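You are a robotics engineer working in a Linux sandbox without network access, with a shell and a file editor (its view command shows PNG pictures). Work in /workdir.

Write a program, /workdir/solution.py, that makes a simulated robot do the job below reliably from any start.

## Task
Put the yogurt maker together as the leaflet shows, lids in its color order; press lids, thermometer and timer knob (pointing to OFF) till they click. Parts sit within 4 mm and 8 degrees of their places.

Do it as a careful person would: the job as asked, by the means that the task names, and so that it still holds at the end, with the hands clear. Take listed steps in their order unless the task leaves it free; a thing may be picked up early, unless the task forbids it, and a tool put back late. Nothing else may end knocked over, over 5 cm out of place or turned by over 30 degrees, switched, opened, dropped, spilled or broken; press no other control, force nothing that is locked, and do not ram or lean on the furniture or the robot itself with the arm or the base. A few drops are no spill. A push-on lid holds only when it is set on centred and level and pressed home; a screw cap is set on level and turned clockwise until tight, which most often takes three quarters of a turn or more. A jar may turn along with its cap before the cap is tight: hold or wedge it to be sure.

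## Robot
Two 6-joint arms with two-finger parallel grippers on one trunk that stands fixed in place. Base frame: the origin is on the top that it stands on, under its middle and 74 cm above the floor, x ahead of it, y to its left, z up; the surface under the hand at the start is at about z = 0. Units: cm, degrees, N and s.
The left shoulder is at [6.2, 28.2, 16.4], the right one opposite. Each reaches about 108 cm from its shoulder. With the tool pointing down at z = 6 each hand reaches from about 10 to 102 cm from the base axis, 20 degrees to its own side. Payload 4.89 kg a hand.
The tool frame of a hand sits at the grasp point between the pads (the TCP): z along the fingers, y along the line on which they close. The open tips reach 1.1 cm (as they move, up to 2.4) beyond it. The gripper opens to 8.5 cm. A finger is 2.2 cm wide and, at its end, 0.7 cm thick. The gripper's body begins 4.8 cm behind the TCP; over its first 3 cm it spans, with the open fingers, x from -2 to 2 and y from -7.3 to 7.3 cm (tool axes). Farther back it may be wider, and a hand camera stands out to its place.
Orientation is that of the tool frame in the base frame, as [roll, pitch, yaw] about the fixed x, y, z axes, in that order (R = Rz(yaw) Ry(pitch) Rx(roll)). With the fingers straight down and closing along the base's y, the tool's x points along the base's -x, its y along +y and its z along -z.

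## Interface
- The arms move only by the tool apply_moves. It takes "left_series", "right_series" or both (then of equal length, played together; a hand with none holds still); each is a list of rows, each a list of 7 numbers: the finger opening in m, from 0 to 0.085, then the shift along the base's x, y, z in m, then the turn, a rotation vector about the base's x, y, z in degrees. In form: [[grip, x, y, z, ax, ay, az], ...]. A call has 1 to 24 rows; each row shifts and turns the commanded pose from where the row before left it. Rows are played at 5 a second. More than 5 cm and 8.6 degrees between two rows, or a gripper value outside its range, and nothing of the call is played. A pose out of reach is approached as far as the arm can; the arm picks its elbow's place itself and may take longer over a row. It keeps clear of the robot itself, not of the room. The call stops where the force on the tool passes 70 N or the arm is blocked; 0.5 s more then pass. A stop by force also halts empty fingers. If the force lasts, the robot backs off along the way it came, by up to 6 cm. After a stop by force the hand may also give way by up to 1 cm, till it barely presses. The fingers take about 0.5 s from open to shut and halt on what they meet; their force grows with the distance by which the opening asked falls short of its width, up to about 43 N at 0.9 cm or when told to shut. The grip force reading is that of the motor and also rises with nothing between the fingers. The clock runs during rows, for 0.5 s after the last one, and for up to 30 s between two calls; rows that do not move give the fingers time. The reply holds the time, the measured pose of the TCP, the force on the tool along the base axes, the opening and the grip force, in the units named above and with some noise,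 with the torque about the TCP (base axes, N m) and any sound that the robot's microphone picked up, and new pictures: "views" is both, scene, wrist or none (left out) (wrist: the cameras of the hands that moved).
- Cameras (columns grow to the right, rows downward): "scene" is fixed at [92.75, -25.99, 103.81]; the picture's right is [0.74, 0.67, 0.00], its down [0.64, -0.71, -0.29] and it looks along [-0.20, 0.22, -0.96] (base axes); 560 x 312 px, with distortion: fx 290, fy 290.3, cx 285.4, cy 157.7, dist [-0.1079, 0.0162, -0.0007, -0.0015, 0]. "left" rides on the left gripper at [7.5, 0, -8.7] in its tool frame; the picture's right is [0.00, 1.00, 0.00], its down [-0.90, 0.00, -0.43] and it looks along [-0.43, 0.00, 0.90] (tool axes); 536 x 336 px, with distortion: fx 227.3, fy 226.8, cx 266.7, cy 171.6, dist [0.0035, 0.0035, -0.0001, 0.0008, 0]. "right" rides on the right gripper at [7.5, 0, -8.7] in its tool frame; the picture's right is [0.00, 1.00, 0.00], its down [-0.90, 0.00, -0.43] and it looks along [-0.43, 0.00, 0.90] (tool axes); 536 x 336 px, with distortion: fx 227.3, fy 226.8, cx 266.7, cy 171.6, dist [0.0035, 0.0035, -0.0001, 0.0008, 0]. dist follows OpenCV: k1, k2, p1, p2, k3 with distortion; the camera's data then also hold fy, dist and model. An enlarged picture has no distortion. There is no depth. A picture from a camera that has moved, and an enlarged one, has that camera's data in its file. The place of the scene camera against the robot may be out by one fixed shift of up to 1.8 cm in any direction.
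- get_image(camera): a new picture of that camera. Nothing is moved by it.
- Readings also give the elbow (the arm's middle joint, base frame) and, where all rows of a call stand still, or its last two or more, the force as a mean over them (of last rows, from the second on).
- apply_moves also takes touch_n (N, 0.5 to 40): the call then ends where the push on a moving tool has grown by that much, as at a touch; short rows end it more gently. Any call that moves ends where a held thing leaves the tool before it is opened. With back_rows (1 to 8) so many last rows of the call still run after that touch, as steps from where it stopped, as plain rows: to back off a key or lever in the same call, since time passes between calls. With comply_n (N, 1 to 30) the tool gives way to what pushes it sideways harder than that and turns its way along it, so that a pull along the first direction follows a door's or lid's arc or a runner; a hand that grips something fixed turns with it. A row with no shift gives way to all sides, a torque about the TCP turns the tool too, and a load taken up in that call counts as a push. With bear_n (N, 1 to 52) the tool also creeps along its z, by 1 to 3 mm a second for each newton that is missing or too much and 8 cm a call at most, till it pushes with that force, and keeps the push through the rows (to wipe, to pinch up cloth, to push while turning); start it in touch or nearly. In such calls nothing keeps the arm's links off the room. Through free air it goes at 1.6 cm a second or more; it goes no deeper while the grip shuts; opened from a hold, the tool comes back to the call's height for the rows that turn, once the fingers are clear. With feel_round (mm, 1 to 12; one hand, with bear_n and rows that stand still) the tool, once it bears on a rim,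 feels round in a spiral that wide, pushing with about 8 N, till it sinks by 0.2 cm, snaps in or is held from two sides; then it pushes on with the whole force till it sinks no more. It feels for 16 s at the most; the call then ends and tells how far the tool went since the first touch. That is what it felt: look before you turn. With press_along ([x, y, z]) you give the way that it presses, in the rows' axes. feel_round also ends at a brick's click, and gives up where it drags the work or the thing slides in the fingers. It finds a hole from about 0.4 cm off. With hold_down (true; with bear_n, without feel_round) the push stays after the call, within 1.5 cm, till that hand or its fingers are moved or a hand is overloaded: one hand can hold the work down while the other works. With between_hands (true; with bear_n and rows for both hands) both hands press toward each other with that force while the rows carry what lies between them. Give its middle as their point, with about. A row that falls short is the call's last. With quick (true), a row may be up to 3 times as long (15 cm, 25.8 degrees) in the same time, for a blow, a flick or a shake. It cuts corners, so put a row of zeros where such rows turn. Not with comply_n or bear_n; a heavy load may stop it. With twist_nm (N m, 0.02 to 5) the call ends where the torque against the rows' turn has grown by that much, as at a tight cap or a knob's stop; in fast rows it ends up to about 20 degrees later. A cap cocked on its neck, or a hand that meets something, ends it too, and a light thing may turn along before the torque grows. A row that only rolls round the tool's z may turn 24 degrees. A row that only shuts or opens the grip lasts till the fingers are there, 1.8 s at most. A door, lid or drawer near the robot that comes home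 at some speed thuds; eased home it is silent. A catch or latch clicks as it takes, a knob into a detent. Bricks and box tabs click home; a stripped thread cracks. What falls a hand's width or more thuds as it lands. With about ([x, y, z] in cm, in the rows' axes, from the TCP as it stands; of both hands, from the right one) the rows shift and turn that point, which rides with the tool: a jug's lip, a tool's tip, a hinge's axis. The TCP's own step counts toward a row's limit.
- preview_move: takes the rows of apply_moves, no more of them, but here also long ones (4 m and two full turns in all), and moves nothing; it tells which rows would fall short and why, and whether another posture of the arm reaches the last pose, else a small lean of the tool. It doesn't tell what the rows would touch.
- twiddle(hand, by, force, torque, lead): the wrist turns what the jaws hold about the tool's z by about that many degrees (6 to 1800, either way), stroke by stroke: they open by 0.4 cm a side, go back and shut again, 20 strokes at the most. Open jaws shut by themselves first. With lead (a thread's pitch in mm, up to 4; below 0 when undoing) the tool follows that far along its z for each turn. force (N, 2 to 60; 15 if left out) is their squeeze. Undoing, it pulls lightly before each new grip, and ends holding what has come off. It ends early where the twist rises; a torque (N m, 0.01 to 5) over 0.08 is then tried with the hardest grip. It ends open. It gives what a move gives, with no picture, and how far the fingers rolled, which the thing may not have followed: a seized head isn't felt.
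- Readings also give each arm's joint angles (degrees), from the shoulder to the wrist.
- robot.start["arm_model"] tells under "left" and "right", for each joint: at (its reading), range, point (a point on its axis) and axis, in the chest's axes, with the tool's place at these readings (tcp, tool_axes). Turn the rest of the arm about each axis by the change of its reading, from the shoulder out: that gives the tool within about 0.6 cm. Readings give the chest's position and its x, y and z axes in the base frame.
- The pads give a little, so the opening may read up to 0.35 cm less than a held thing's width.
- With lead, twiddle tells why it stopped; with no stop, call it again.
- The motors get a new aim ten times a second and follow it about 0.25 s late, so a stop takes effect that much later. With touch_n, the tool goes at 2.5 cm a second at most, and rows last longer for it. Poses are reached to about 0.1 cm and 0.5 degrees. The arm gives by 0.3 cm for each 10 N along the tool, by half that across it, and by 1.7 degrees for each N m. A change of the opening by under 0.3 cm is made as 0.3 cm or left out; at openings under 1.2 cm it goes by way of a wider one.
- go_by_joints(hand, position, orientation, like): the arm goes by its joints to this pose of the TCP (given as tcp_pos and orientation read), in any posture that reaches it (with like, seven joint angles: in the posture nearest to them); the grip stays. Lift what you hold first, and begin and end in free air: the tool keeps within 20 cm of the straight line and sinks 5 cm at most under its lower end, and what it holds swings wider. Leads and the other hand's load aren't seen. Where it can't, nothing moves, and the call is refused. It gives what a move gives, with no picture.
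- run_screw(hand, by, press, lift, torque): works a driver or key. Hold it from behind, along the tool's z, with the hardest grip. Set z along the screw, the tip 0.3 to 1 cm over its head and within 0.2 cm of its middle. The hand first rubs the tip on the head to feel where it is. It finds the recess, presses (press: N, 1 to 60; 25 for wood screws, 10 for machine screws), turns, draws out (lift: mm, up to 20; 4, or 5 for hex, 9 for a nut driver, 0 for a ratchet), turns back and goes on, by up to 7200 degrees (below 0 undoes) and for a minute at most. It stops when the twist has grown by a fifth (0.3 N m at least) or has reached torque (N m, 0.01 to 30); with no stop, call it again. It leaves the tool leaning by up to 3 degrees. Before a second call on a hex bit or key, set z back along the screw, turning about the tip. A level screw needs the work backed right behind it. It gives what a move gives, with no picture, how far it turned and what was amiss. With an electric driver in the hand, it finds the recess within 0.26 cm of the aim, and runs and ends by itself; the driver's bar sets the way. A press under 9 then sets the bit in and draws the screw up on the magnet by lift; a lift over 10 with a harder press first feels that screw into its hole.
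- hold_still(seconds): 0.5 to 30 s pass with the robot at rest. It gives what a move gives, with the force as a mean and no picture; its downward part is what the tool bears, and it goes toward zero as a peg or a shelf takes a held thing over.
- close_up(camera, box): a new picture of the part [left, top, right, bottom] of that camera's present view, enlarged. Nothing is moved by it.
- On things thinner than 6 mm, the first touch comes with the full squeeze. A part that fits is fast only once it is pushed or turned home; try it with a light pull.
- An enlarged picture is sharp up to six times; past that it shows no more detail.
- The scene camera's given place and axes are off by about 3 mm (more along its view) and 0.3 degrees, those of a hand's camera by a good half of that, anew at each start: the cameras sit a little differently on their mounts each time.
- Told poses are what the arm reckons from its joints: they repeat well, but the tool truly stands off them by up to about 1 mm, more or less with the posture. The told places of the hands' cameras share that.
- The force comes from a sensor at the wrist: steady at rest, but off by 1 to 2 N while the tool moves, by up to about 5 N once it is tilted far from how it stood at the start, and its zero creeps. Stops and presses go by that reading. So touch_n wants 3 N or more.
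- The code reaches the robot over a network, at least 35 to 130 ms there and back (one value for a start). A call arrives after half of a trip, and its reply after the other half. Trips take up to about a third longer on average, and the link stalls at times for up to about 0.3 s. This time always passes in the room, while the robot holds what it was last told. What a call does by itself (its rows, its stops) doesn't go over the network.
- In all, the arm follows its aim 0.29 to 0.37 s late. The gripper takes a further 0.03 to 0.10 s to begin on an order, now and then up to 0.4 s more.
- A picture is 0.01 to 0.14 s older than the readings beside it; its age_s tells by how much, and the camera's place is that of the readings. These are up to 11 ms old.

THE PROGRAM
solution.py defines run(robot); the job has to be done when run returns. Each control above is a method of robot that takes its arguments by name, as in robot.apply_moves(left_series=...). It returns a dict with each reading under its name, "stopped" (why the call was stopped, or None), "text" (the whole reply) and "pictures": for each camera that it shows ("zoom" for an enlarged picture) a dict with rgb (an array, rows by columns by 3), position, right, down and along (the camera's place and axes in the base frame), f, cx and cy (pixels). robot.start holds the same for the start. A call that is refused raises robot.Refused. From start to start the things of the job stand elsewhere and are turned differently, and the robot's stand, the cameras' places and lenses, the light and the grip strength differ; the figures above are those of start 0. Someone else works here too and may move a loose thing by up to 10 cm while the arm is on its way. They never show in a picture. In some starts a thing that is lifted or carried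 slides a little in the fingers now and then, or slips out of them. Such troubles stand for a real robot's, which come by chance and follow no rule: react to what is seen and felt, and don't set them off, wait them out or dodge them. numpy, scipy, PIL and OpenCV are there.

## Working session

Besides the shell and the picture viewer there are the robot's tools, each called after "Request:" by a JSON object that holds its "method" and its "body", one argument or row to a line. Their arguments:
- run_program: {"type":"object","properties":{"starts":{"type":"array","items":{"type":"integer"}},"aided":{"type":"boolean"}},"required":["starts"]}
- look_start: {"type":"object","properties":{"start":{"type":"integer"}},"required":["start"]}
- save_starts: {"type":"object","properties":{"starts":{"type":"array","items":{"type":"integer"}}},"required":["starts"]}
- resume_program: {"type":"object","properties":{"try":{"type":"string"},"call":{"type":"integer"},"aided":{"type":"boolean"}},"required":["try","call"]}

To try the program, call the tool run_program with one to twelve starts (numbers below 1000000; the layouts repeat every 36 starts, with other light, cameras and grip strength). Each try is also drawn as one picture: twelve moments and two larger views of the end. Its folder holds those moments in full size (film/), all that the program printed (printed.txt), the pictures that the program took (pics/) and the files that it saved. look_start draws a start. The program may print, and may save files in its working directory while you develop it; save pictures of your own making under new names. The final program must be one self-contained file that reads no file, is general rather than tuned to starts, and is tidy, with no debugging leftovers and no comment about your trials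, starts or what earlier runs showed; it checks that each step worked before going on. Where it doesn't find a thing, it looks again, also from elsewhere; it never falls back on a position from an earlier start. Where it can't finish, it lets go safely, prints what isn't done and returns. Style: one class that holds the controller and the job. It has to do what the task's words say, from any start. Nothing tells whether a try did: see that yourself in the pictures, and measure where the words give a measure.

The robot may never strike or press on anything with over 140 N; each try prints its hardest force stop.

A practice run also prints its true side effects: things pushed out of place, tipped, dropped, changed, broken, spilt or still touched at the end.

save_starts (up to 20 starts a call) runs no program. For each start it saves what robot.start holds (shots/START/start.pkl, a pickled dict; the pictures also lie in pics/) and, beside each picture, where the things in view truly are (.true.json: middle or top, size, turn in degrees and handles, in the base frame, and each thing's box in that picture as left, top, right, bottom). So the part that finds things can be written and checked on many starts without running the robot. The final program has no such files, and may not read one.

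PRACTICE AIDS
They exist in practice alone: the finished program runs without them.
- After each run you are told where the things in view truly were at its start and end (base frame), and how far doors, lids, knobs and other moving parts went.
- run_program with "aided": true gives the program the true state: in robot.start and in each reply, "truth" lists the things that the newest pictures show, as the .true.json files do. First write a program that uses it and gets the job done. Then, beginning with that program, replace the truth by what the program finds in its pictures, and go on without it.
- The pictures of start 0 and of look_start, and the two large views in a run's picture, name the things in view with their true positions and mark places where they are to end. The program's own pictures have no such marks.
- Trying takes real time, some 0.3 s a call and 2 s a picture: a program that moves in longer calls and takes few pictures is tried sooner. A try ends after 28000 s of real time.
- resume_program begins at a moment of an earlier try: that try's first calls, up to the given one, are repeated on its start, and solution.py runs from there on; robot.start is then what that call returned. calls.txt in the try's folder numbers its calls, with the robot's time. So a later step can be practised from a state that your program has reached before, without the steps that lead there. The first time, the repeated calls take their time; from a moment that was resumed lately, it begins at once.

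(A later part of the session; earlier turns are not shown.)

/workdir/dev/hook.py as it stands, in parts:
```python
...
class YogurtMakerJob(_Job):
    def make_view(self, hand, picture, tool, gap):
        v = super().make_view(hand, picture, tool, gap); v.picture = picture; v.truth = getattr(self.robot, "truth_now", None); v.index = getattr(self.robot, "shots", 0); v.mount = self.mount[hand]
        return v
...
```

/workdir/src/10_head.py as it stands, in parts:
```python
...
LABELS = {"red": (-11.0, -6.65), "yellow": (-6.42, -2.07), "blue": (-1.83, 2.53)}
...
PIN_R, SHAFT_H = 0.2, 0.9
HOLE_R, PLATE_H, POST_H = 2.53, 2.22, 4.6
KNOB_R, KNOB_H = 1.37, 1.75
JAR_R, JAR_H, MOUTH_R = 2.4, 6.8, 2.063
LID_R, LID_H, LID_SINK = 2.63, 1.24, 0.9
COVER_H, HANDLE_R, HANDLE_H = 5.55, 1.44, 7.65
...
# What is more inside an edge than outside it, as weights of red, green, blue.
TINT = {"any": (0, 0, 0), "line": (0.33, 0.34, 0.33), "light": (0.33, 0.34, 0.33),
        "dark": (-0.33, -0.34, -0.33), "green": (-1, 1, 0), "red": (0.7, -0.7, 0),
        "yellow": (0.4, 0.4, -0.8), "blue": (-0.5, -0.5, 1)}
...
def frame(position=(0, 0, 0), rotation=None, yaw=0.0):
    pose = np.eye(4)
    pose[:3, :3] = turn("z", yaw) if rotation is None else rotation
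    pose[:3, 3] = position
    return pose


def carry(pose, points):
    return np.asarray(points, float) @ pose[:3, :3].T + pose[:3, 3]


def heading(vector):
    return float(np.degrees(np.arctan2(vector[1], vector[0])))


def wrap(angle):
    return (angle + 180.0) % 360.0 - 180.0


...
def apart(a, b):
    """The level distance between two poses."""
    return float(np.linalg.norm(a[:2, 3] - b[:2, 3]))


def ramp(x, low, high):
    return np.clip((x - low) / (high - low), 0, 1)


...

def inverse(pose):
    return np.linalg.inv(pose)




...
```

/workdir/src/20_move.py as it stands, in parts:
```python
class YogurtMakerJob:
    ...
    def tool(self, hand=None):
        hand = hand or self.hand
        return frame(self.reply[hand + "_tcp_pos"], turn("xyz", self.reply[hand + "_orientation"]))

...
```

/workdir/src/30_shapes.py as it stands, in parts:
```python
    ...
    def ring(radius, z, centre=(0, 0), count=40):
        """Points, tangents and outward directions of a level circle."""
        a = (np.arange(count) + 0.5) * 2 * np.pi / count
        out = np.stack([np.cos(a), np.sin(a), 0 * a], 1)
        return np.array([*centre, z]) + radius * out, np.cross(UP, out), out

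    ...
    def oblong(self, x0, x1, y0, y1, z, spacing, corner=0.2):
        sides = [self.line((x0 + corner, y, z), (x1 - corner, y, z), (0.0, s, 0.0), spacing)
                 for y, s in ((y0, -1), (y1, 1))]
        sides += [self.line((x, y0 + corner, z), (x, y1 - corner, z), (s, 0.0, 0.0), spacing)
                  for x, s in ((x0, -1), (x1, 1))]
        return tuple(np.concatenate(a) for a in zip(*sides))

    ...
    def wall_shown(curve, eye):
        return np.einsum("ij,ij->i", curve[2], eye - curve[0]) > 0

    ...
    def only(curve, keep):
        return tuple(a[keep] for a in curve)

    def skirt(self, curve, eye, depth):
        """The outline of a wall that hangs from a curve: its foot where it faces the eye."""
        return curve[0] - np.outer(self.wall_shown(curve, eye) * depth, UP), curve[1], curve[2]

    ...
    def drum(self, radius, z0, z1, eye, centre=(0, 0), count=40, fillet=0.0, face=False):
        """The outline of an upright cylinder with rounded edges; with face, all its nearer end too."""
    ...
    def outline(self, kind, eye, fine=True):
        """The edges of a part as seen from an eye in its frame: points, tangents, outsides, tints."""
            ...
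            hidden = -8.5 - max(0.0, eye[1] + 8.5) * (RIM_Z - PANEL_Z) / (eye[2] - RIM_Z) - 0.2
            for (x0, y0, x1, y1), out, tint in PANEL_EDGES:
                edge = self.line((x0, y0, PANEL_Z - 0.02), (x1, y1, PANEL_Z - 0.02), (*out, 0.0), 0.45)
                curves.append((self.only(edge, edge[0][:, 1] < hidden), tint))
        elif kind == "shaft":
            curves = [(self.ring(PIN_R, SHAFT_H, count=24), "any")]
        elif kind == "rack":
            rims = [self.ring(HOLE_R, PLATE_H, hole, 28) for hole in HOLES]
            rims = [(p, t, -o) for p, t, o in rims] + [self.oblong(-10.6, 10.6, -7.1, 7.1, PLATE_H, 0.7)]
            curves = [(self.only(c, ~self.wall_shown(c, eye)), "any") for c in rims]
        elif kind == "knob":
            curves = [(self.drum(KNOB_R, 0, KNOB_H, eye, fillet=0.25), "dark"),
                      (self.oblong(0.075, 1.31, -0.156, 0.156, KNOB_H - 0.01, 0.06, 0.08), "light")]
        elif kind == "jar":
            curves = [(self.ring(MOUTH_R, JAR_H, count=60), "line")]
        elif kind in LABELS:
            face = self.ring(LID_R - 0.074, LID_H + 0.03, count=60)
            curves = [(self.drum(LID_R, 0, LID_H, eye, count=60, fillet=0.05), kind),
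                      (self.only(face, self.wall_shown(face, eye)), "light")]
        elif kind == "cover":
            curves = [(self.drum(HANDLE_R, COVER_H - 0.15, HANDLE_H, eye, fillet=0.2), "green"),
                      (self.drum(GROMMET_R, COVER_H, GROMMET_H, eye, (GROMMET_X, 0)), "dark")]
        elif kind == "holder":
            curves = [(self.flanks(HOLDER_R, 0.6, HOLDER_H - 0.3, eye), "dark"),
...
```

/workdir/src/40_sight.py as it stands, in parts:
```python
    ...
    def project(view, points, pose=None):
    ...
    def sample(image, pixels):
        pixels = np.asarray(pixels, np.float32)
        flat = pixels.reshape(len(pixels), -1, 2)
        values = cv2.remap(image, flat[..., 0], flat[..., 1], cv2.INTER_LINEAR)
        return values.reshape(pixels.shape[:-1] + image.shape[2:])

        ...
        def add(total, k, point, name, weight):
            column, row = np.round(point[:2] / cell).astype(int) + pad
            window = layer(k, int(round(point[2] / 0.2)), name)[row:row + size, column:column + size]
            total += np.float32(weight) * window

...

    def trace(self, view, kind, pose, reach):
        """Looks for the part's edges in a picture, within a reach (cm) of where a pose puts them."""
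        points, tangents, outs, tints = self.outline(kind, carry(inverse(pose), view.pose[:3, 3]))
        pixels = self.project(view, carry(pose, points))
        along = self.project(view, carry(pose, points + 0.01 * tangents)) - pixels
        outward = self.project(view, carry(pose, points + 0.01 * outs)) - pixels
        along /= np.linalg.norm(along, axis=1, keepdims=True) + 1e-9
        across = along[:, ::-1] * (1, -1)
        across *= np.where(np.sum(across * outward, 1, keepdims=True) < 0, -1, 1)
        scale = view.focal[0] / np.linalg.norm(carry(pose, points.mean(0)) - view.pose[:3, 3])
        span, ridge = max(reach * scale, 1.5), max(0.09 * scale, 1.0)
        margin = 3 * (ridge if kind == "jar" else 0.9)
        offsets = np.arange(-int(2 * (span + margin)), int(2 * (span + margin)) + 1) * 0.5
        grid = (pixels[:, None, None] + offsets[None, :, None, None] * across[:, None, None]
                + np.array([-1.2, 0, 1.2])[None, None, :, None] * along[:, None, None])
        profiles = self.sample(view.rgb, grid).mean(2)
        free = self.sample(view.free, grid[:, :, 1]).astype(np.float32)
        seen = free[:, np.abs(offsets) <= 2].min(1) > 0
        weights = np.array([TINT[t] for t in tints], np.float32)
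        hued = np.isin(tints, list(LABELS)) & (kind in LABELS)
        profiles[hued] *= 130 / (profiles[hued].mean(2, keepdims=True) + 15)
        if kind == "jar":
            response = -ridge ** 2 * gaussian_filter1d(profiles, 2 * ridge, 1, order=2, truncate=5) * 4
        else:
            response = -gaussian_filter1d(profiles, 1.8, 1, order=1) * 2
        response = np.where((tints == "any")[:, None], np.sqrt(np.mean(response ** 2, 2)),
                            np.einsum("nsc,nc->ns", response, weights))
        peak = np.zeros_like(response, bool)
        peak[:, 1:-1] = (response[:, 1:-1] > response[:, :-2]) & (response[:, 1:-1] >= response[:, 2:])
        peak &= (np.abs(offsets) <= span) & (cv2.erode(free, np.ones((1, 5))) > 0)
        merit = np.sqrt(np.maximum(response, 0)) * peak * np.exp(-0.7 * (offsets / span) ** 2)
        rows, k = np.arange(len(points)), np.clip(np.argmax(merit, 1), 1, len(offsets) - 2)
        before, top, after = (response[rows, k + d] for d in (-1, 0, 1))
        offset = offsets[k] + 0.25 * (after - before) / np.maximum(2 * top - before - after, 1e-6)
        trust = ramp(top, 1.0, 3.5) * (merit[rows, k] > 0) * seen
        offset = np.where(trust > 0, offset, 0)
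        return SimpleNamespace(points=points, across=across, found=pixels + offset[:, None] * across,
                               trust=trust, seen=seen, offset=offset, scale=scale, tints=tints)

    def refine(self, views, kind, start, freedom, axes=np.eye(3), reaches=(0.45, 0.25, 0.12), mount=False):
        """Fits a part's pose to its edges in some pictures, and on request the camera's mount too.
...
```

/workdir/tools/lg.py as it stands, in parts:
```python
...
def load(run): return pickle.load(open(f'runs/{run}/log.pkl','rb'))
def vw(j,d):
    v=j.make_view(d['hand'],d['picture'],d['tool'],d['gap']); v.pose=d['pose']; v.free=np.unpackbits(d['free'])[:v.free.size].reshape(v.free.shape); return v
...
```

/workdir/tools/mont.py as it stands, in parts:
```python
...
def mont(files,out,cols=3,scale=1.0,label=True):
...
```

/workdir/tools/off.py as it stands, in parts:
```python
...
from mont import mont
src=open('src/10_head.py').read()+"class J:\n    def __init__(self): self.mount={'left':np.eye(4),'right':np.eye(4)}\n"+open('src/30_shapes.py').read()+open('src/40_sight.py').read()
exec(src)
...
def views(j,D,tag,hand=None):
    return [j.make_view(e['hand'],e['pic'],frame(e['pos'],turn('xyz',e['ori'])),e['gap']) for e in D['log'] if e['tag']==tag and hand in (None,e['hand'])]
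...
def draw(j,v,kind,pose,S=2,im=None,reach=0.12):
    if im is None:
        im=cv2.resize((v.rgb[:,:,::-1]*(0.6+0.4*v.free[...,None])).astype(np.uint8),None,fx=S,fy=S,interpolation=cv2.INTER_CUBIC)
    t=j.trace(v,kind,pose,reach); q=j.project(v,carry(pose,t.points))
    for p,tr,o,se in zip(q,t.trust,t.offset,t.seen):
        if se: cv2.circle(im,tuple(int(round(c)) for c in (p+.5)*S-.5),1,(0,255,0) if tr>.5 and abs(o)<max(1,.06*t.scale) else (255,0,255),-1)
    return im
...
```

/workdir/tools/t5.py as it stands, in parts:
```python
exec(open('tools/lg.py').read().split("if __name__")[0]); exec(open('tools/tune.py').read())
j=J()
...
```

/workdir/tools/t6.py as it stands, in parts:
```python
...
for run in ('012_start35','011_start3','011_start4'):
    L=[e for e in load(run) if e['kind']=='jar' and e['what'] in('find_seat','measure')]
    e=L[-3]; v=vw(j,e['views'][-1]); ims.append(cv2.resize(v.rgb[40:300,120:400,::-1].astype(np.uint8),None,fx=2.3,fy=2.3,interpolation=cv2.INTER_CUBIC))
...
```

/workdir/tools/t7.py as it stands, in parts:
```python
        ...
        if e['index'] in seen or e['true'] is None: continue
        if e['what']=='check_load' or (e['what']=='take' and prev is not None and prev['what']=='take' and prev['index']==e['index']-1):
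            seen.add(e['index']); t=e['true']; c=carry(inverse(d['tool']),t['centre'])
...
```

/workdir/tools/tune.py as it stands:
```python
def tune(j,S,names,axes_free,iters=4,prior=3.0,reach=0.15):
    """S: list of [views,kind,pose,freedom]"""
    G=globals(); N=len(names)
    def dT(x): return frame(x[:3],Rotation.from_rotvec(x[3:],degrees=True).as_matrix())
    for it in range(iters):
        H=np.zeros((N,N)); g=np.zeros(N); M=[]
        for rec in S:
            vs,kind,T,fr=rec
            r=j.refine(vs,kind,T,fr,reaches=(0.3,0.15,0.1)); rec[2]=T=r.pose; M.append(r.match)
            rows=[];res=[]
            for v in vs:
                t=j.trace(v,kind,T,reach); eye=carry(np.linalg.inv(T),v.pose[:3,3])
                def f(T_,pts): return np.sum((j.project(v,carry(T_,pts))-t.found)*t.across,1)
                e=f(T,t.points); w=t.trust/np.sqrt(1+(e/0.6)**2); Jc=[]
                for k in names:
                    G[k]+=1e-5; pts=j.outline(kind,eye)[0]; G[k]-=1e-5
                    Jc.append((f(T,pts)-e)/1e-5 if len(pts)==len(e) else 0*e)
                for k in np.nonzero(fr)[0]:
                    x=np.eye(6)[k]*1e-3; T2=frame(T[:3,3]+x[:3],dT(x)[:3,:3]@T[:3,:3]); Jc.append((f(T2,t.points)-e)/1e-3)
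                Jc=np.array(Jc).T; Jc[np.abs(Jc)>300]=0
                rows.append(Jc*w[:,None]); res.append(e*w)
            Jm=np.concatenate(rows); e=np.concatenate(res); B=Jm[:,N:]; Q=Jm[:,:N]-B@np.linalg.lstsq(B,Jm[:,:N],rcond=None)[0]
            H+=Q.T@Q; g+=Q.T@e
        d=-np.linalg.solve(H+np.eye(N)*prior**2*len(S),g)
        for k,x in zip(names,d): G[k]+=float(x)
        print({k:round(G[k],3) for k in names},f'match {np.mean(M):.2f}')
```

View /workdir/v/a.png

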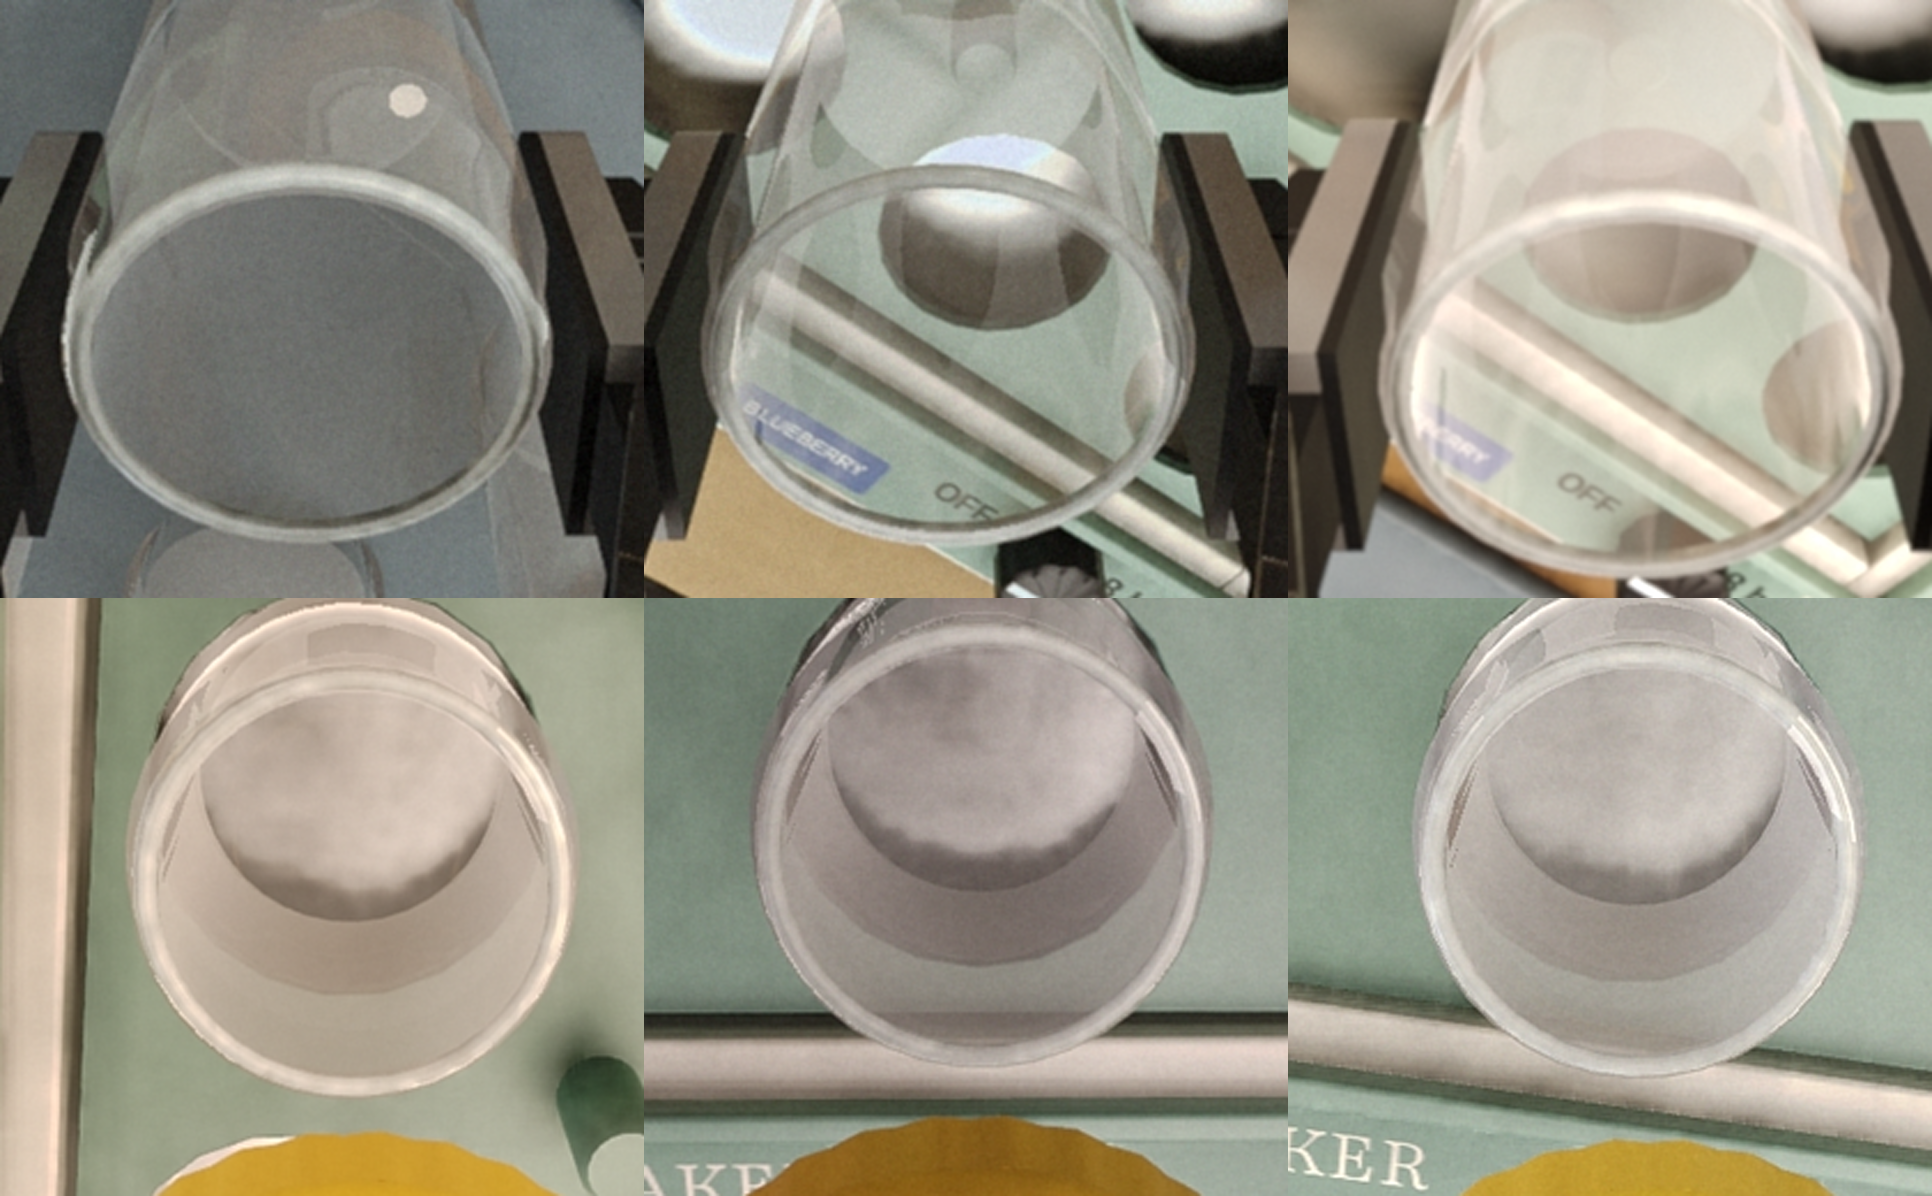

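```bash
cd /workdir && grep -n "feel in enter" runs/012_start35/printed.txt | tail -3 && python3 - <<'E'
p='src/40_sight.py'; s=open(p).read()
a=s.index('    def trace(')
s=s[:a]+'''    def trace(self, view, kind, pose, reach):
        """Looks for the part's edges in a picture, within a reach (cm) of where a pose puts them."""
        points, tangents, outs, tints = self.outline(kind, carry(inverse(pose), view.pose[:3, 3]))
        pixels = self.project(view, carry(pose, points))
        along = self.project(view, carry(pose, points + 0.01 * tangents)) - pixels
        outward = self.project(view, carry(pose, points + 0.01 * outs)) - pixels
        along /= np.linalg.norm(along, axis=1, keepdims=True) + 1e-9
        across = along[:, ::-1] * (1, -1)
        across *= np.where(np.sum(across * outward, 1, keepdims=True) < 0, -1, 1)
        scale = view.focal[0] / np.linalg.norm(carry(pose, points.mean(0)) - view.pose[:3, 3])
        span = max(reach * scale, 1.5)
        offsets = np.arange(-int(2 * span + 6), int(2 * span + 6) + 1) * 0.5
        grid = (pixels[:, None, None] + offsets[None, :, None, None] * across[:, None, None]
                + np.array([-1.2, 0, 1.2])[None, None, :, None] * along[:, None, None])
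        profiles = self.sample(view.rgb, grid).mean(2)
        free = cv2.erode(self.sample(view.free, grid[:, :, 1]), np.ones((1, 5))) > 0
        if kind in LABELS:
            profiles[tints == kind] *= 130 / (profiles[tints == kind].mean(2, keepdims=True) + 15)
        slope = -2 * gaussian_filter1d(profiles, 1.8, 1, order=1)
        response = np.where((tints == "any")[:, None], np.sqrt(np.mean(slope ** 2, 2)),
                            np.einsum("nsc,nc->ns", slope, np.array([TINT[t] for t in tints], np.float32)))
        response = np.maximum(response, 0)
        peak = np.zeros_like(free)
        peak[:, 1:-1] = (response[:, 1:-1] > response[:, :-2]) & (response[:, 1:-1] >= response[:, 2:])
        peak &= free & (np.abs(offsets) <= span)
        merit = np.sqrt(response) * peak * np.exp(-0.7 * (offsets / span) ** 2)
        rows, k = np.arange(len(points)), np.clip(np.argmax(merit, 1), 1, len(offsets) - 2)
        before, top, after = (response[rows, k + d] for d in (-1, 0, 1))
        offset = offsets[k] + 0.25 * (after - before) / np.maximum(2 * top - before - after, 1e-6)
        seen = free[:, np.abs(offsets) <= 1].all(1)
        trust = ramp(top, 1.0, 3.5) * (merit[rows, k] > 0) * seen
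        offset = np.where(trust > 0, offset, 0)
        return SimpleNamespace(points=points, pixels=pixels, across=across, offset=offset, trust=trust, seen=seen,
                               scale=scale, support=peak * ramp(response, 0.7, 12.0) ** 0.5)

    def vote(self, view, kind, pose, freedom, axes):
        """The pose, within some freedom of a given one, whose edges find the most support in a picture."""
        points = self.outline(kind, carry(inverse(pose), view.pose[:3, 3]))[0]
        size = np.linalg.norm(points - points.mean(0), axis=1).max()
        loose = np.array(freedom) > 0
        trials = np.random.default_rng(0).uniform(-1, 1, (min(20000, 300 * 3 ** loose.sum()), 6)).astype(np.float32)
        for share in (1.0, 0.3):
            limit, pivot = share * np.array(freedom), carry(pose, points.mean(0))
            reach = np.linalg.norm(limit[:3]) + size * np.radians(limit[3:].max())
            t = self.trace(view, kind, pose, reach)
            moved = [self.project(view, carry(nudged(pose, 0.1 * step, axes, pivot), t.points)) for step in np.diag(limit)]
            slopes = np.sum((np.array(moved) - t.pixels) * t.across, 2).astype(np.float32) / 0.1
            blur = max(1.5, 1.2 * np.mean(np.linalg.norm(slopes, axis=0)) / len(trials) ** (1 / loose.sum()) * 2)
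            support = np.minimum(gaussian_filter1d(t.support, blur, 1) * blur * 2.5, 1)
            width = support.shape[1]
            columns = np.clip(np.rint(2 * trials @ slopes).astype(int) + width // 2, 0, width - 1)
            score = support[np.arange(len(support)), columns].mean(1) - 0.01 * share * (trials ** 2 @ loose)
            pose = nudged(pose, limit * trials[np.argmax(score)], axes, pivot)
        return pose

    def refine(self, views, kind, start, freedom, axes=np.eye(3), mount=False):
        """Fits a part's pose to its edges in some pictures, and on request the camera's mount too.

        freedom limits the shift along and the turn about each of the axes. The result holds the
        pose, the share of the outline that is in view and the share of that which was found.
        """
        spread = np.array([*freedom, *[0.17 * mount] * 6], float)
        loose = spread > 0
        if not mount:
            start = self.vote(views[0], kind, start, freedom, axes)
        pivot = carry(start, self.outline(kind, carry(inverse(start), views[0].pose[:3, 3]))[0].mean(0))

        def unpack(x):
            full = np.zeros(12)
            full[loose] = x * spread[loose]
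            return nudged(start, full[:6], axes, pivot), nudged(np.eye(4), full[6:], np.eye(3), np.zeros(3))

        def misfit(x):
            pose, camera = unpack(x)
            errors = []
            for view, t in zip(views, traces):
                pixels = self.project(view, carry(pose, t.points), view.told @ camera if mount else None)
                error = (np.sum((pixels - t.pixels) * t.across, 1) - t.offset) / (0.25 * reach * t.scale + 0.15)
                errors.append(t.trust * np.sign(error) * np.sqrt(np.log1p(error * error)))
            return np.concatenate(errors + [0.5 * x])

        x = np.zeros(loose.sum())
        for reach in (0.8, 0.8, 0.5, 0.5, 0.3, 0.15, 0.1, 0) if mount else (0.09, 0.09, 0):
            pose, camera = unpack(x)
            if mount:
                for view in views:
                    view.pose = view.told @ camera
            traces = [self.trace(view, kind, pose, reach or 0.1) for view in views]
            if reach:
                x = least_squares(misfit, x, method="lm", xtol=1e-4, ftol=1e-5, max_nfev=300).x
        seen = np.concatenate([t.seen for t in traces])
        hits = np.concatenate([t.trust * (np.abs(t.offset) < max(1.0, 0.05 * t.scale)) for t in traces])
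        return SimpleNamespace(pose=pose, mount=camera, seen=seen.mean(), match=hits.sum() / max(seen.sum(), 1))
'''
open(p,'w').write(s)
p='src/10_head.py'; s=open(p).read()
s=s.replace('''def inverse(pose):''','''def nudged(pose, step, axes, pivot):
    """A pose after a step of shift and turn, given in some axes, about a pivot."""
    spin = Rotation.from_rotvec(axes @ step[3:], degrees=True).as_matrix()
    return frame(pivot + axes @ step[:3] - spin @ pivot, spin) @ pose


def inverse(pose):''')
s=s.replace('''"any": (0, 0, 0), "line": (0.33, 0.34, 0.33), ''','''"any": (0, 0, 0), ''')
s=s.replace("LID_R, LID_H, LID_SINK","BEAD_R, BEAD_H, PLATE_T, RACK_X, RACK_Y = 0.1, 6.8, 0.3, 10.6, 7.1\nLID_R, LID_H, LID_SINK")
open(p,'w').write(s)
p='src/30_shapes.py'; s=open(p).read()
s=s.replace('''            curves = [(self.ring(MOUTH_R, JAR_H, count=60), "line")]
''','''            points, tangents, outs = self.ring(MOUTH_R, BEAD_H, count=50)
            sideways = np.cross(tangents, eye - points)
            sideways /= np.linalg.norm(sideways, axis=1, keepdims=True)
            curves = [((points + side * BEAD_R * sideways, tangents, side * sideways), "any") for side in (1, -1)]
''')
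s=s.replace('''            rims = [(p, t, -o) for p, t, o in rims] + [self.oblong(-10.6, 10.6, -7.1, 7.1, PLATE_H, 0.7)]
            curves = [(self.only(c, ~self.wall_shown(c, eye)), "any") for c in rims]
''','''            rims = [(p, t, -o) for p, t, o in rims] + [self.oblong(-RACK_X, RACK_X, -RACK_Y, RACK_Y, PLATE_H, 0.7)]
            curves = [(self.skirt(c, eye, PLATE_T), RACK_TINT) for c in rims]
''')
open(p,'w').write(s)
E
cat > tools/ev.py <<'E'
exec(open('tools/lg.py').read().split("if __name__")[0])
RACK_TINT="green"
j=J()
OFF={"base":(0,-2.15,2.85),"rack":(0,0,2.3),"jar":(0,0,3.4),"cover":(0,0,3.85),"thermometer":(0,0,-2.5),"knob":(0,0,.8)}
def tp(e):
    t=e['true']; T=frame(t['centre'],yaw=t['yaw'])@frame(-np.array(OFF.get(e['kind'],(0,0,.62))))
    for z in (0,.5,2.2,5.0,8.1,5.9):
        if abs(T[2,3]-z)<0.12 and e['what'] not in ('check_load','in hand'): T[2,3]=z
    if e['kind']=='rack' and abs(wrap(heading(T[:3,0])-heading(e['pose'][:3,0])))>90: T=T@frame(yaw=180)
    return T
def entries(runs,sel):
    out=[]
    for r in runs:
        seen=set()
        for e in load(r):
            if e['true'] and e['true']['tilt']<1 and sel(e) and (e['index'],e['kind']) not in seen and apart(tp(e),e['pose'])<1: e['run']=r; out.append(e); seen.add((e['index'],e['kind']))
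    return out
RUNS=['011_start3','011_start4','012_start0','012_start5','012_start15','012_start35']
def evaluate(E,fr,tag,pert=0.3,show=False):
    rng=np.random.default_rng(1); R=[];t0=time.time()
    for e in E:
        v=vw(j,e['views'][-1]); T=tp(e); ax=v.tool[:3,:3]
        g=frame((*rng.uniform(-pert,pert,2),0))@T@frame(yaw=rng.uniform(-1,1)*fr[5]*.4)
        f=j.refine([v],e['kind'],g,fr,ax); e['fit']=f
        rv=Rotation.from_matrix(f.pose[:3,:3]@T[:3,:3].T).as_rotvec(degrees=True)@ax
        c=np.array(OFF.get(e['kind'],(0,0,.62)))*(e['kind']!='base')
        R.append([*((carry(f.pose,c)-carry(T,c))@ax),*rv,f.match,f.seen])
        if show: print(e['run'],e['index'],e['what'],np.array(R[-1]))
    R=np.array(R); print(f'{tag:22s} n{len(R)} mean',R.mean(0),'sd',R.std(0)[:6],'max',np.abs(R).max(0)[:6],f'minmatch {R[:,6].min():.2f} {(time.time()-t0)/len(R):.2f}s')
    return R
E
cat > tools/t8.py <<'E'
exec(open('tools/ev.py').read()); exec(open('tools/tune.py').read().replace("reaches=(0.3,0.15,0.1)","").replace("t.found","(t.pixels+t.offset[:,None]*t.across)").replace("fr,)","fr)"))
E=entries(RUNS,lambda e:e['kind']=='jar' and e['what'] in('take','find_seat','put','sight','measure'))
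tune(j,[[[vw(j,e['views'][-1])],'jar',e['pose'],(.3,.3,0,0,0,0)] for e in E[::2]],['MOUTH_R','BEAD_R','BEAD_H'],0,4,reach=0.08)
for w in ('sight','take','find_seat','put','measure'): evaluate([e for e in E if e['what']==w],(.5,.5,0,0,0,0),'jar '+w)
H=entries(RUNS,lambda e:e['kind']=='jar' and e['what'] in('check_load','in hand'))
evaluate(H,(.5,.2,0,0,0,0),'jar held',0.1); evaluate(H,(.6,.15,1,0,8,0),'jar held free',0.1)
E=entries(RUNS,lambda e:e['kind']=='rack' and e['what'] in('take','find_seat','put','sight','measure'))
for RACK_TINT in ('green','any'):
    tune(j,[[[vw(j,e['views'][-1])],'rack',tp(e),(.5,.5,0,0,0,2)] for e in E[::2]],['HOLE_R','PLATE_T','RACK_X','RACK_Y','PLATE_H'],0,3,reach=0.12)
    for w in ('sight','take','find_seat','put','measure'): evaluate([e for e in E if e['what']==w],(.5,.5,0,0,0,2),'rack '+w)
E
python3 tools/t8.py
```

```text
319:  c428 feel in enter left 0.75 F [-0.2, -0.1, 1.3]
342:  c468 feel in enter left 0.82 F [0.7, -0.2, 2.0]
361:  c508 feel in enter left 0.95 F [-0.3, 0.2, -2.0]
{'MOUTH_R': 2.062, 'BEAD_R': 0.097, 'BEAD_H': 6.8} match 0.95
{'MOUTH_R': 2.061, 'BEAD_R': 0.095, 'BEAD_H': 6.801} match 0.95
{'MOUTH_R': 2.061, 'BEAD_R': 0.094, 'BEAD_H': 6.803} match 0.95
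{'MOUTH_R': 2.061, 'BEAD_R': 0.093, 'BEAD_H': 6.801} match 0.95
jar sight              n20 mean [-0.04  0.05 -0.    0.    0.    0.    0.98  1.  ] sd [0.05 0.07 0.   0.   0.   0.  ] max [0.16 0.18 0.   0.   0.   0.  ] minmatch 0.90 0.01s
jar take               n37 mean [-0.04  0.06 -0.    0.    0.    0.    0.93  0.87] sd [0.04 0.07 0.   0.   0.   0.  ] max [0.14 0.18 0.   0.   0.   0.  ] minmatch 0.77 0.01s
jar find_seat          n6 mean [-0.17  0.04 -0.    0.    0.    0.    0.91  1.  ] sd [0.04 0.03 0.   0.   0.   0.  ] max [0.21 0.08 0.   0.   0.   0.  ] minmatch 0.89 0.01s
jar put                n10 mean [-0.03  0.08  0.    0.    0.    0.    0.9   1.  ] sd [0.03 0.05 0.   0.   0.   0.  ] max [0.08 0.14 0.   0.   0.   0.  ] minmatch 0.66 0.01s
jar measure            n60 mean [-0.    0.01  0.    0.    0.    0.    0.98  0.86] sd [0.07 0.06 0.   0.   0.   0.  ] max [0.14 0.13 0.   0.   0.   0.  ] minmatch 0.86 0.01s
jar held               n37 mean [ 0.02  0.02 -0.    0.    0.    0.    0.86  0.6 ] sd [0.06 0.07 0.   0.   0.   0.  ] max [0.14 0.15 0.   0.   0.   0.  ] minmatch 0.73 0.01s
jar held free          n37 mean [-0.48  0.02  0.5  -0.   -1.61 -0.    0.8   0.67] sd [0.34 0.06 0.44 0.   4.93 0.  ] max [ 1.    0.14  1.23  0.   10.58  0.  ] minmatch 0.65 0.04s
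{'HOLE_R': 2.52, 'PLATE_T': 0.316, 'RACK_X': 10.612, 'RACK_Y': 7.115, 'PLATE_H': 2.211} match 0.76
{'HOLE_R': 2.515, 'PLATE_T': 0.322, 'RACK_X': 10.617, 'RACK_Y': 7.121, 'PLATE_H': 2.207} match 0.79
{'HOLE_R': 2.514, 'PLATE_T': 0.326, 'RACK_X': 10.619, 'RACK_Y': 7.124, 'PLATE_H': 2.204} match 0.79
rack sight             n5 mean [-0.01  0.1  -0.    0.   -0.    0.04  0.81  0.88] sd [0.09 0.01 0.   0.   0.   0.24] max [0.15 0.11 0.   0.   0.   0.42] minmatch 0.69 0.04s
rack take              n8 mean [-0.04  0.11 -0.   -0.    0.    0.05  0.82  0.52] sd [0.06 0.04 0.   0.   0.   0.28] max [0.12 0.16 0.   0.   0.   0.46] minmatch 0.64 0.05s
rack find_seat         n34 mean [-0.01 -0.    0.   -0.   -0.    0.24  0.77  0.55] sd [0.04 0.06 0.01 0.01 0.01 0.45] max [0.1  0.1  0.02 0.04 0.02 1.09] minmatch 0.53 0.05s
rack put               n4 mean [-0.04  0.09 -0.   -0.   -0.    0.32  0.87  0.78] sd [0.04 0.03 0.   0.   0.   0.27] max [0.11 0.12 0.   0.   0.   0.72] minmatch 0.74 0.05s
rack measure           n20 mean [ 0.   -0.02  0.    0.    0.    0.01  0.8   0.6 ] sd [0.04 0.05 0.   0.   0.   0.26] max [0.1  0.14 0.   0.   0.   0.6 ] minmatch 0.58 0.05s
{'HOLE_R': 2.529, 'PLATE_T': 0.304, 'RACK_X': 10.612, 'RACK_Y': 7.112, 'PLATE_H': 2.199} match 0.77
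{'HOLE_R': 2.536, 'PLATE_T': 0.293, 'RACK_X': 10.601, 'RACK_Y': 7.101, 'PLATE_H': 2.205} match 0.83
{'HOLE_R': 2.539, 'PLATE_T': 0.274, 'RACK_X': 10.596, 'RACK_Y': 7.095, 'PLATE_H': 2.209} match 0.85
rack sight             n5 mean [-0.02  0.1  -0.    0.   -0.    0.02  0.97  0.88] sd [0.08 0.01 0.   0.   0.   0.26] max [0.14 0.11 0.   0.   0.   0.44] minmatch 0.94 0.04s
rack take              n8 mean [-0.04  0.1  -0.   -0.    0.    0.06  0.79  0.52] sd [0.06 0.04 0.   0.   0.   0.31] max [0.13 0.16 0.   0.   0.   0.52] minmatch 0.68 0.04s
rack find_seat         n34 mean [-0.02  0.01  0.   -0.   -0.    0.13  0.83  0.55] sd [0.05 0.07 0.01 0.01 0.01 0.44] max [0.1  0.13 0.02 0.04 0.02 0.82] minmatch 0.74 0.04s
rack put               n4 mean [-0.05  0.09 -0.   -0.   -0.    0.3   0.92  0.8 ] sd [0.05 0.02 0.   0.   0.   0.2 ] max [0.13 0.12 0.   0.   0.   0.58] minmatch 0.90 0.04s
rack measure           n20 mean [-0.01 -0.02  0.    0.    0.   -0.01  0.84  0.6 ] sd [0.04 0.06 0.   0.   0.   0.26] max [0.09 0.13 0.   0.   0.   0.56] minmatch 0.72 0.04s
```

```bash
cd /workdir && sed -i 's/^BEAD_R, BEAD_H, PLATE_T, RACK_X, RACK_Y = .*/BEAD_R, PLATE_T = 0.093, 0.28/; s/HOLE_R, PLATE_H, POST_H = 2.53, 2.22, 4.6/HOLE_R, PLATE_H, POST_H = 2.54, 2.21, 4.6/' src/10_head.py && sed -i 's/BEAD_H/JAR_H/; s/-RACK_X, RACK_X, -RACK_Y, RACK_Y/-10.6, 10.6, -7.1, 7.1/; s/RACK_TINT/"any"/' src/30_shapes.py && cat > tools/t6.py <<'E'
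exec(open('tools/ev.py').read())
ims=[]
for run in RUNS:
    L=load(run); k=0
    for a,e in enumerate(L):
        if e['kind']=='rack' and e['what'] in('find_seat','measure') and L[a-1]['kind']=='jar' and L[a-1]['what'] in('check_load','in hand','SLID'):
            k+=1
            if k in(1,5):
                v=vw(j,e['views'][-1]); ims.append(cv2.resize(v.rgb[120:300,190:350,::-1].astype(np.uint8),None,fx=2.1,fy=2.1,interpolation=cv2.INTER_CUBIC))
mont(ims,'v/a.png',6,1)
E
python3 tools/t6.py
```

```text
(no output)
```

View /workdir/v/a.png

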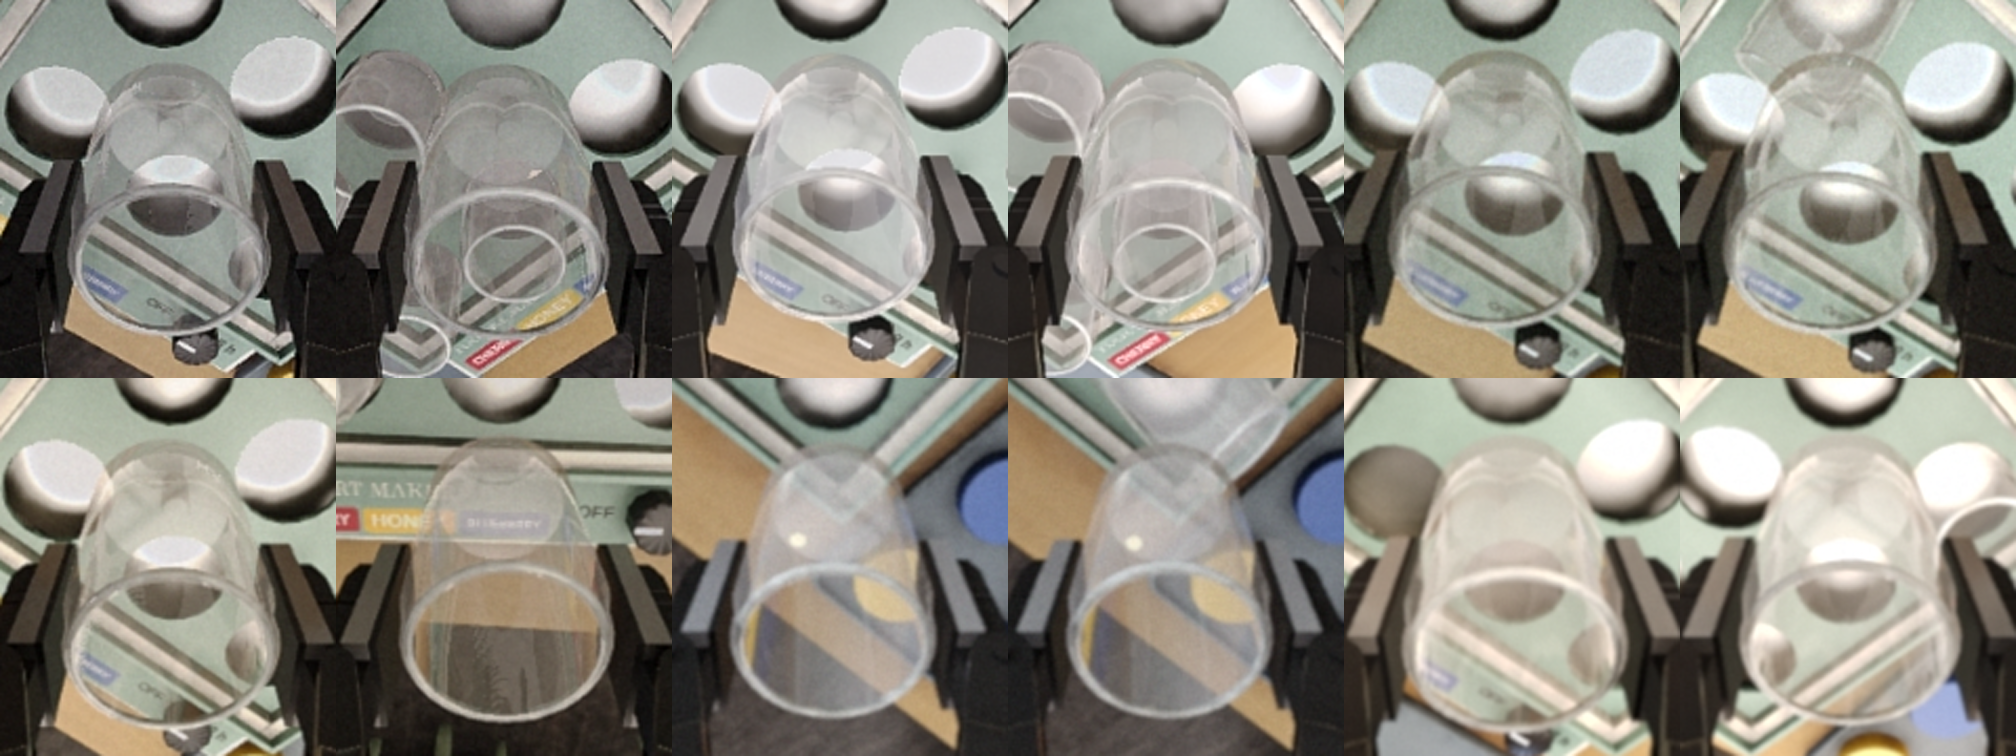

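```bash
cd /workdir && python3 - <<'E'
p='src/30_shapes.py'; s=open(p).read()
s=s.replace('''"any") for side in (1, -1)]
''','''"any") for side in (1, -1)]
            body = self.drum(BODY_R, FOOT_0, 5.2, eye, count=60, fillet=FOOT_F)
            curves += [(self.only(body, (body[0][:, 2] < 4.5) & fine), "any")]
''')
open(p,'w').write(s)
p='src/10_head.py'; s=open(p).read()
s=s.replace("BEAD_R, PLATE_T =","BODY_R, FOOT_0, FOOT_F = 2.38, 0.0, 0.4\nBEAD_R, PLATE_T =")
open(p,'w').write(s)
E
cat > tools/t8.py <<'E'
exec(open('tools/ev.py').read()); exec(open('tools/tune.py').read().replace("reaches=(0.3,0.15,0.1)","").replace("t.found","(t.pixels+t.offset[:,None]*t.across)"))
def vw(j,d):
    v=j.make_view(d['hand'],d['picture'],d['tool'],d['gap']); v.pose=d['pose']; return v
H=[]
for run in RUNS:
    L=load(run)
    for a,e in enumerate(L):
        if e['kind']=='rack' and e['what'] in('find_seat','measure') and L[a-1]['kind']=='jar' and L[a-1]['what'] in('check_load','in hand','SLID') and L[a-1]['true']['tilt']<1:
            H.append(dict(L[a-1],views=e['views'],run=run))
E=entries(RUNS,lambda e:e['kind']=='jar' and e['what'] in('take','find_seat','put','sight','measure'))
tune(j,[[[vw(j,e['views'][-1])],'jar',tp(e),(.3,.3,0,0,0,0)] for e in H+[e for e in E if e['what']=='sight']],['BODY_R','FOOT_0','FOOT_F'],0,4,reach=0.12)
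for w in ('sight','take','find_seat','put','measure'): evaluate([e for e in E if e['what']==w],(.5,.5,0,0,0,0),'jar '+w)
evaluate(H,(.5,.2,0,0,0,0),'jar held',0.1); evaluate(H,(.6,.15,1,0,8,0),'jar held free',0.1,True)
mont([draw(j,vw(j,e['views'][-1]),'jar',e['fit'].pose,S=3)[360:900,570:1050] for e in H[::3][:8]],'v/a.png',4)
E
python3 tools/t8.py
```

```text
{'BODY_R': 2.391, 'FOOT_0': 0.006, 'FOOT_F': 0.396} match 0.85
{'BODY_R': 2.395, 'FOOT_0': 0.01, 'FOOT_F': 0.393} match 0.85
{'BODY_R': 2.397, 'FOOT_0': 0.013, 'FOOT_F': 0.39} match 0.85
{'BODY_R': 2.398, 'FOOT_0': 0.015, 'FOOT_F': 0.387} match 0.85
jar sight              n20 mean [-0.04  0.05 -0.    0.    0.    0.    0.92  1.  ] sd [0.05 0.07 0.   0.   0.   0.  ] max [0.15 0.17 0.   0.   0.   0.  ] minmatch 0.83 0.02s
jar take               n37 mean [-0.03  0.05 -0.    0.    0.    0.    0.9   0.77] sd [0.04 0.07 0.   0.   0.   0.  ] max [0.14 0.17 0.   0.   0.   0.  ] minmatch 0.77 0.02s
jar find_seat          n6 mean [-0.16  0.04 -0.    0.    0.    0.    0.91  1.  ] sd [0.04 0.03 0.   0.   0.   0.  ] max [0.2  0.07 0.   0.   0.   0.  ] minmatch 0.83 0.02s
jar put                n10 mean [-0.03  0.07  0.    0.    0.    0.    0.79  1.  ] sd [0.03 0.05 0.   0.   0.   0.  ] max [0.08 0.14 0.   0.   0.   0.  ] minmatch 0.67 0.02s
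jar measure            n60 mean [-0.01  0.01  0.    0.    0.    0.    0.92  0.92] sd [0.07 0.05 0.   0.   0.   0.  ] max [0.14 0.12 0.   0.   0.   0.  ] minmatch 0.77 0.02s
jar held               n27 mean [ 0.01 -0.01 -0.    0.    0.    0.    0.8   0.74] sd [0.05 0.06 0.   0.   0.   0.  ] max [0.1  0.13 0.   0.   0.   0.  ] minmatch 0.63 0.02s
011_start3 27 SLID [ 0.02  0.07 -0.01  0.   -0.1  -0.    0.79  0.77]
011_start3 33 in hand [-0.41 -0.05  0.23 -0.   -3.23 -0.    0.84  0.78]
011_start3 39 in hand [ 0.04 -0.06  0.07  0.    0.26 -0.    0.75  0.77]
011_start3 51 SLID [-0.13 -0.03  0.3  -0.    0.24  0.    0.8   0.81]
011_start3 57 SLID [ 0.05  0.04 -0.04  0.    0.14 -0.    0.88  0.81]
011_start4 27 SLID [-0.59 -0.1   0.57 -0.   -2.91 -0.    0.74  0.8 ]
011_start4 39 in hand [-0.5  -0.03  0.22  0.   -2.93 -0.    0.83  0.82]
011_start4 49 in hand [-0.44 -0.03  0.21 -0.   -3.51  0.    0.78  0.8 ]
011_start4 55 in hand [-0.54  0.02  0.61 -0.   -2.5  -0.    0.77  0.84]
011_start4 61 SLID [-0.04 -0.13 -0.01 -0.   -0.46 -0.    0.84  0.76]
012_start0 29 check_load [ 0.1   0.   -0.05 -0.   -0.72 -0.    0.89  0.78]
012_start0 46 check_load [ 0.04  0.02 -0.07  0.   -0.9  -0.    0.84  0.75]
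012_start0 62 check_load [-0.12  0.02  0.25  0.    0.8   0.    0.77  0.79]
012_start5 40 check_load [ 0.    0.11 -0.02 -0.   -0.25  0.    0.91  0.75]
012_start5 50 check_load [-0.43  0.08  0.35  0.    7.83  0.    0.75  0.78]
012_start5 64 check_load [ 0.06  0.08 -0.01  0.   -0.34  0.    0.79  0.71]
012_start15 33 check_load [ 0.04 -0.08  0.01  0.   -0.7  -0.    0.93  0.73]
012_start15 50 check_load [ 0.08 -0.   -0.04 -0.   -0.59  0.    0.93  0.74]
012_start15 58 check_load [ 0.09 -0.08 -0.08 -0.   -0.42  0.    0.92  0.76]
012_start15 65 check_load [ 0.11 -0.06 -0.04 -0.   -0.43  0.    0.92  0.74]
012_start35 29 check_load [-0.01  0.07  0.02 -0.    0.16 -0.    0.8   0.69]
012_start35 42 check_load [ 0.08  0.02 -0.07 -0.   -0.51  0.    0.75  0.7 ]
012_start35 45 check_load [ 0.02  0.02 -0.03  0.   -0.15 -0.    0.79  0.7 ]
012_start35 52 check_load [-0.34 -0.05  0.35 -0.    6.05 -0.    0.67  0.76]
012_start35 55 check_load [-0.44  0.    0.24  0.   -2.75 -0.    0.79  0.7 ]
012_start35 62 check_load [-0.44 -0.05  0.22 -0.   -3.28 -0.    0.84  0.72]
012_start35 76 check_load [-0.01  0.01  0.07 -0.   -0.18  0.    0.9   0.7 ]
jar held free          n27 mean [-0.14 -0.01  0.12 -0.   -0.42 -0.    0.82  0.76] sd [0.24 0.06 0.19 0.   2.45 0.  ] max [0.59 0.13 0.61 0.   7.83 0.  ] minmatch 0.67 0.06s
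```

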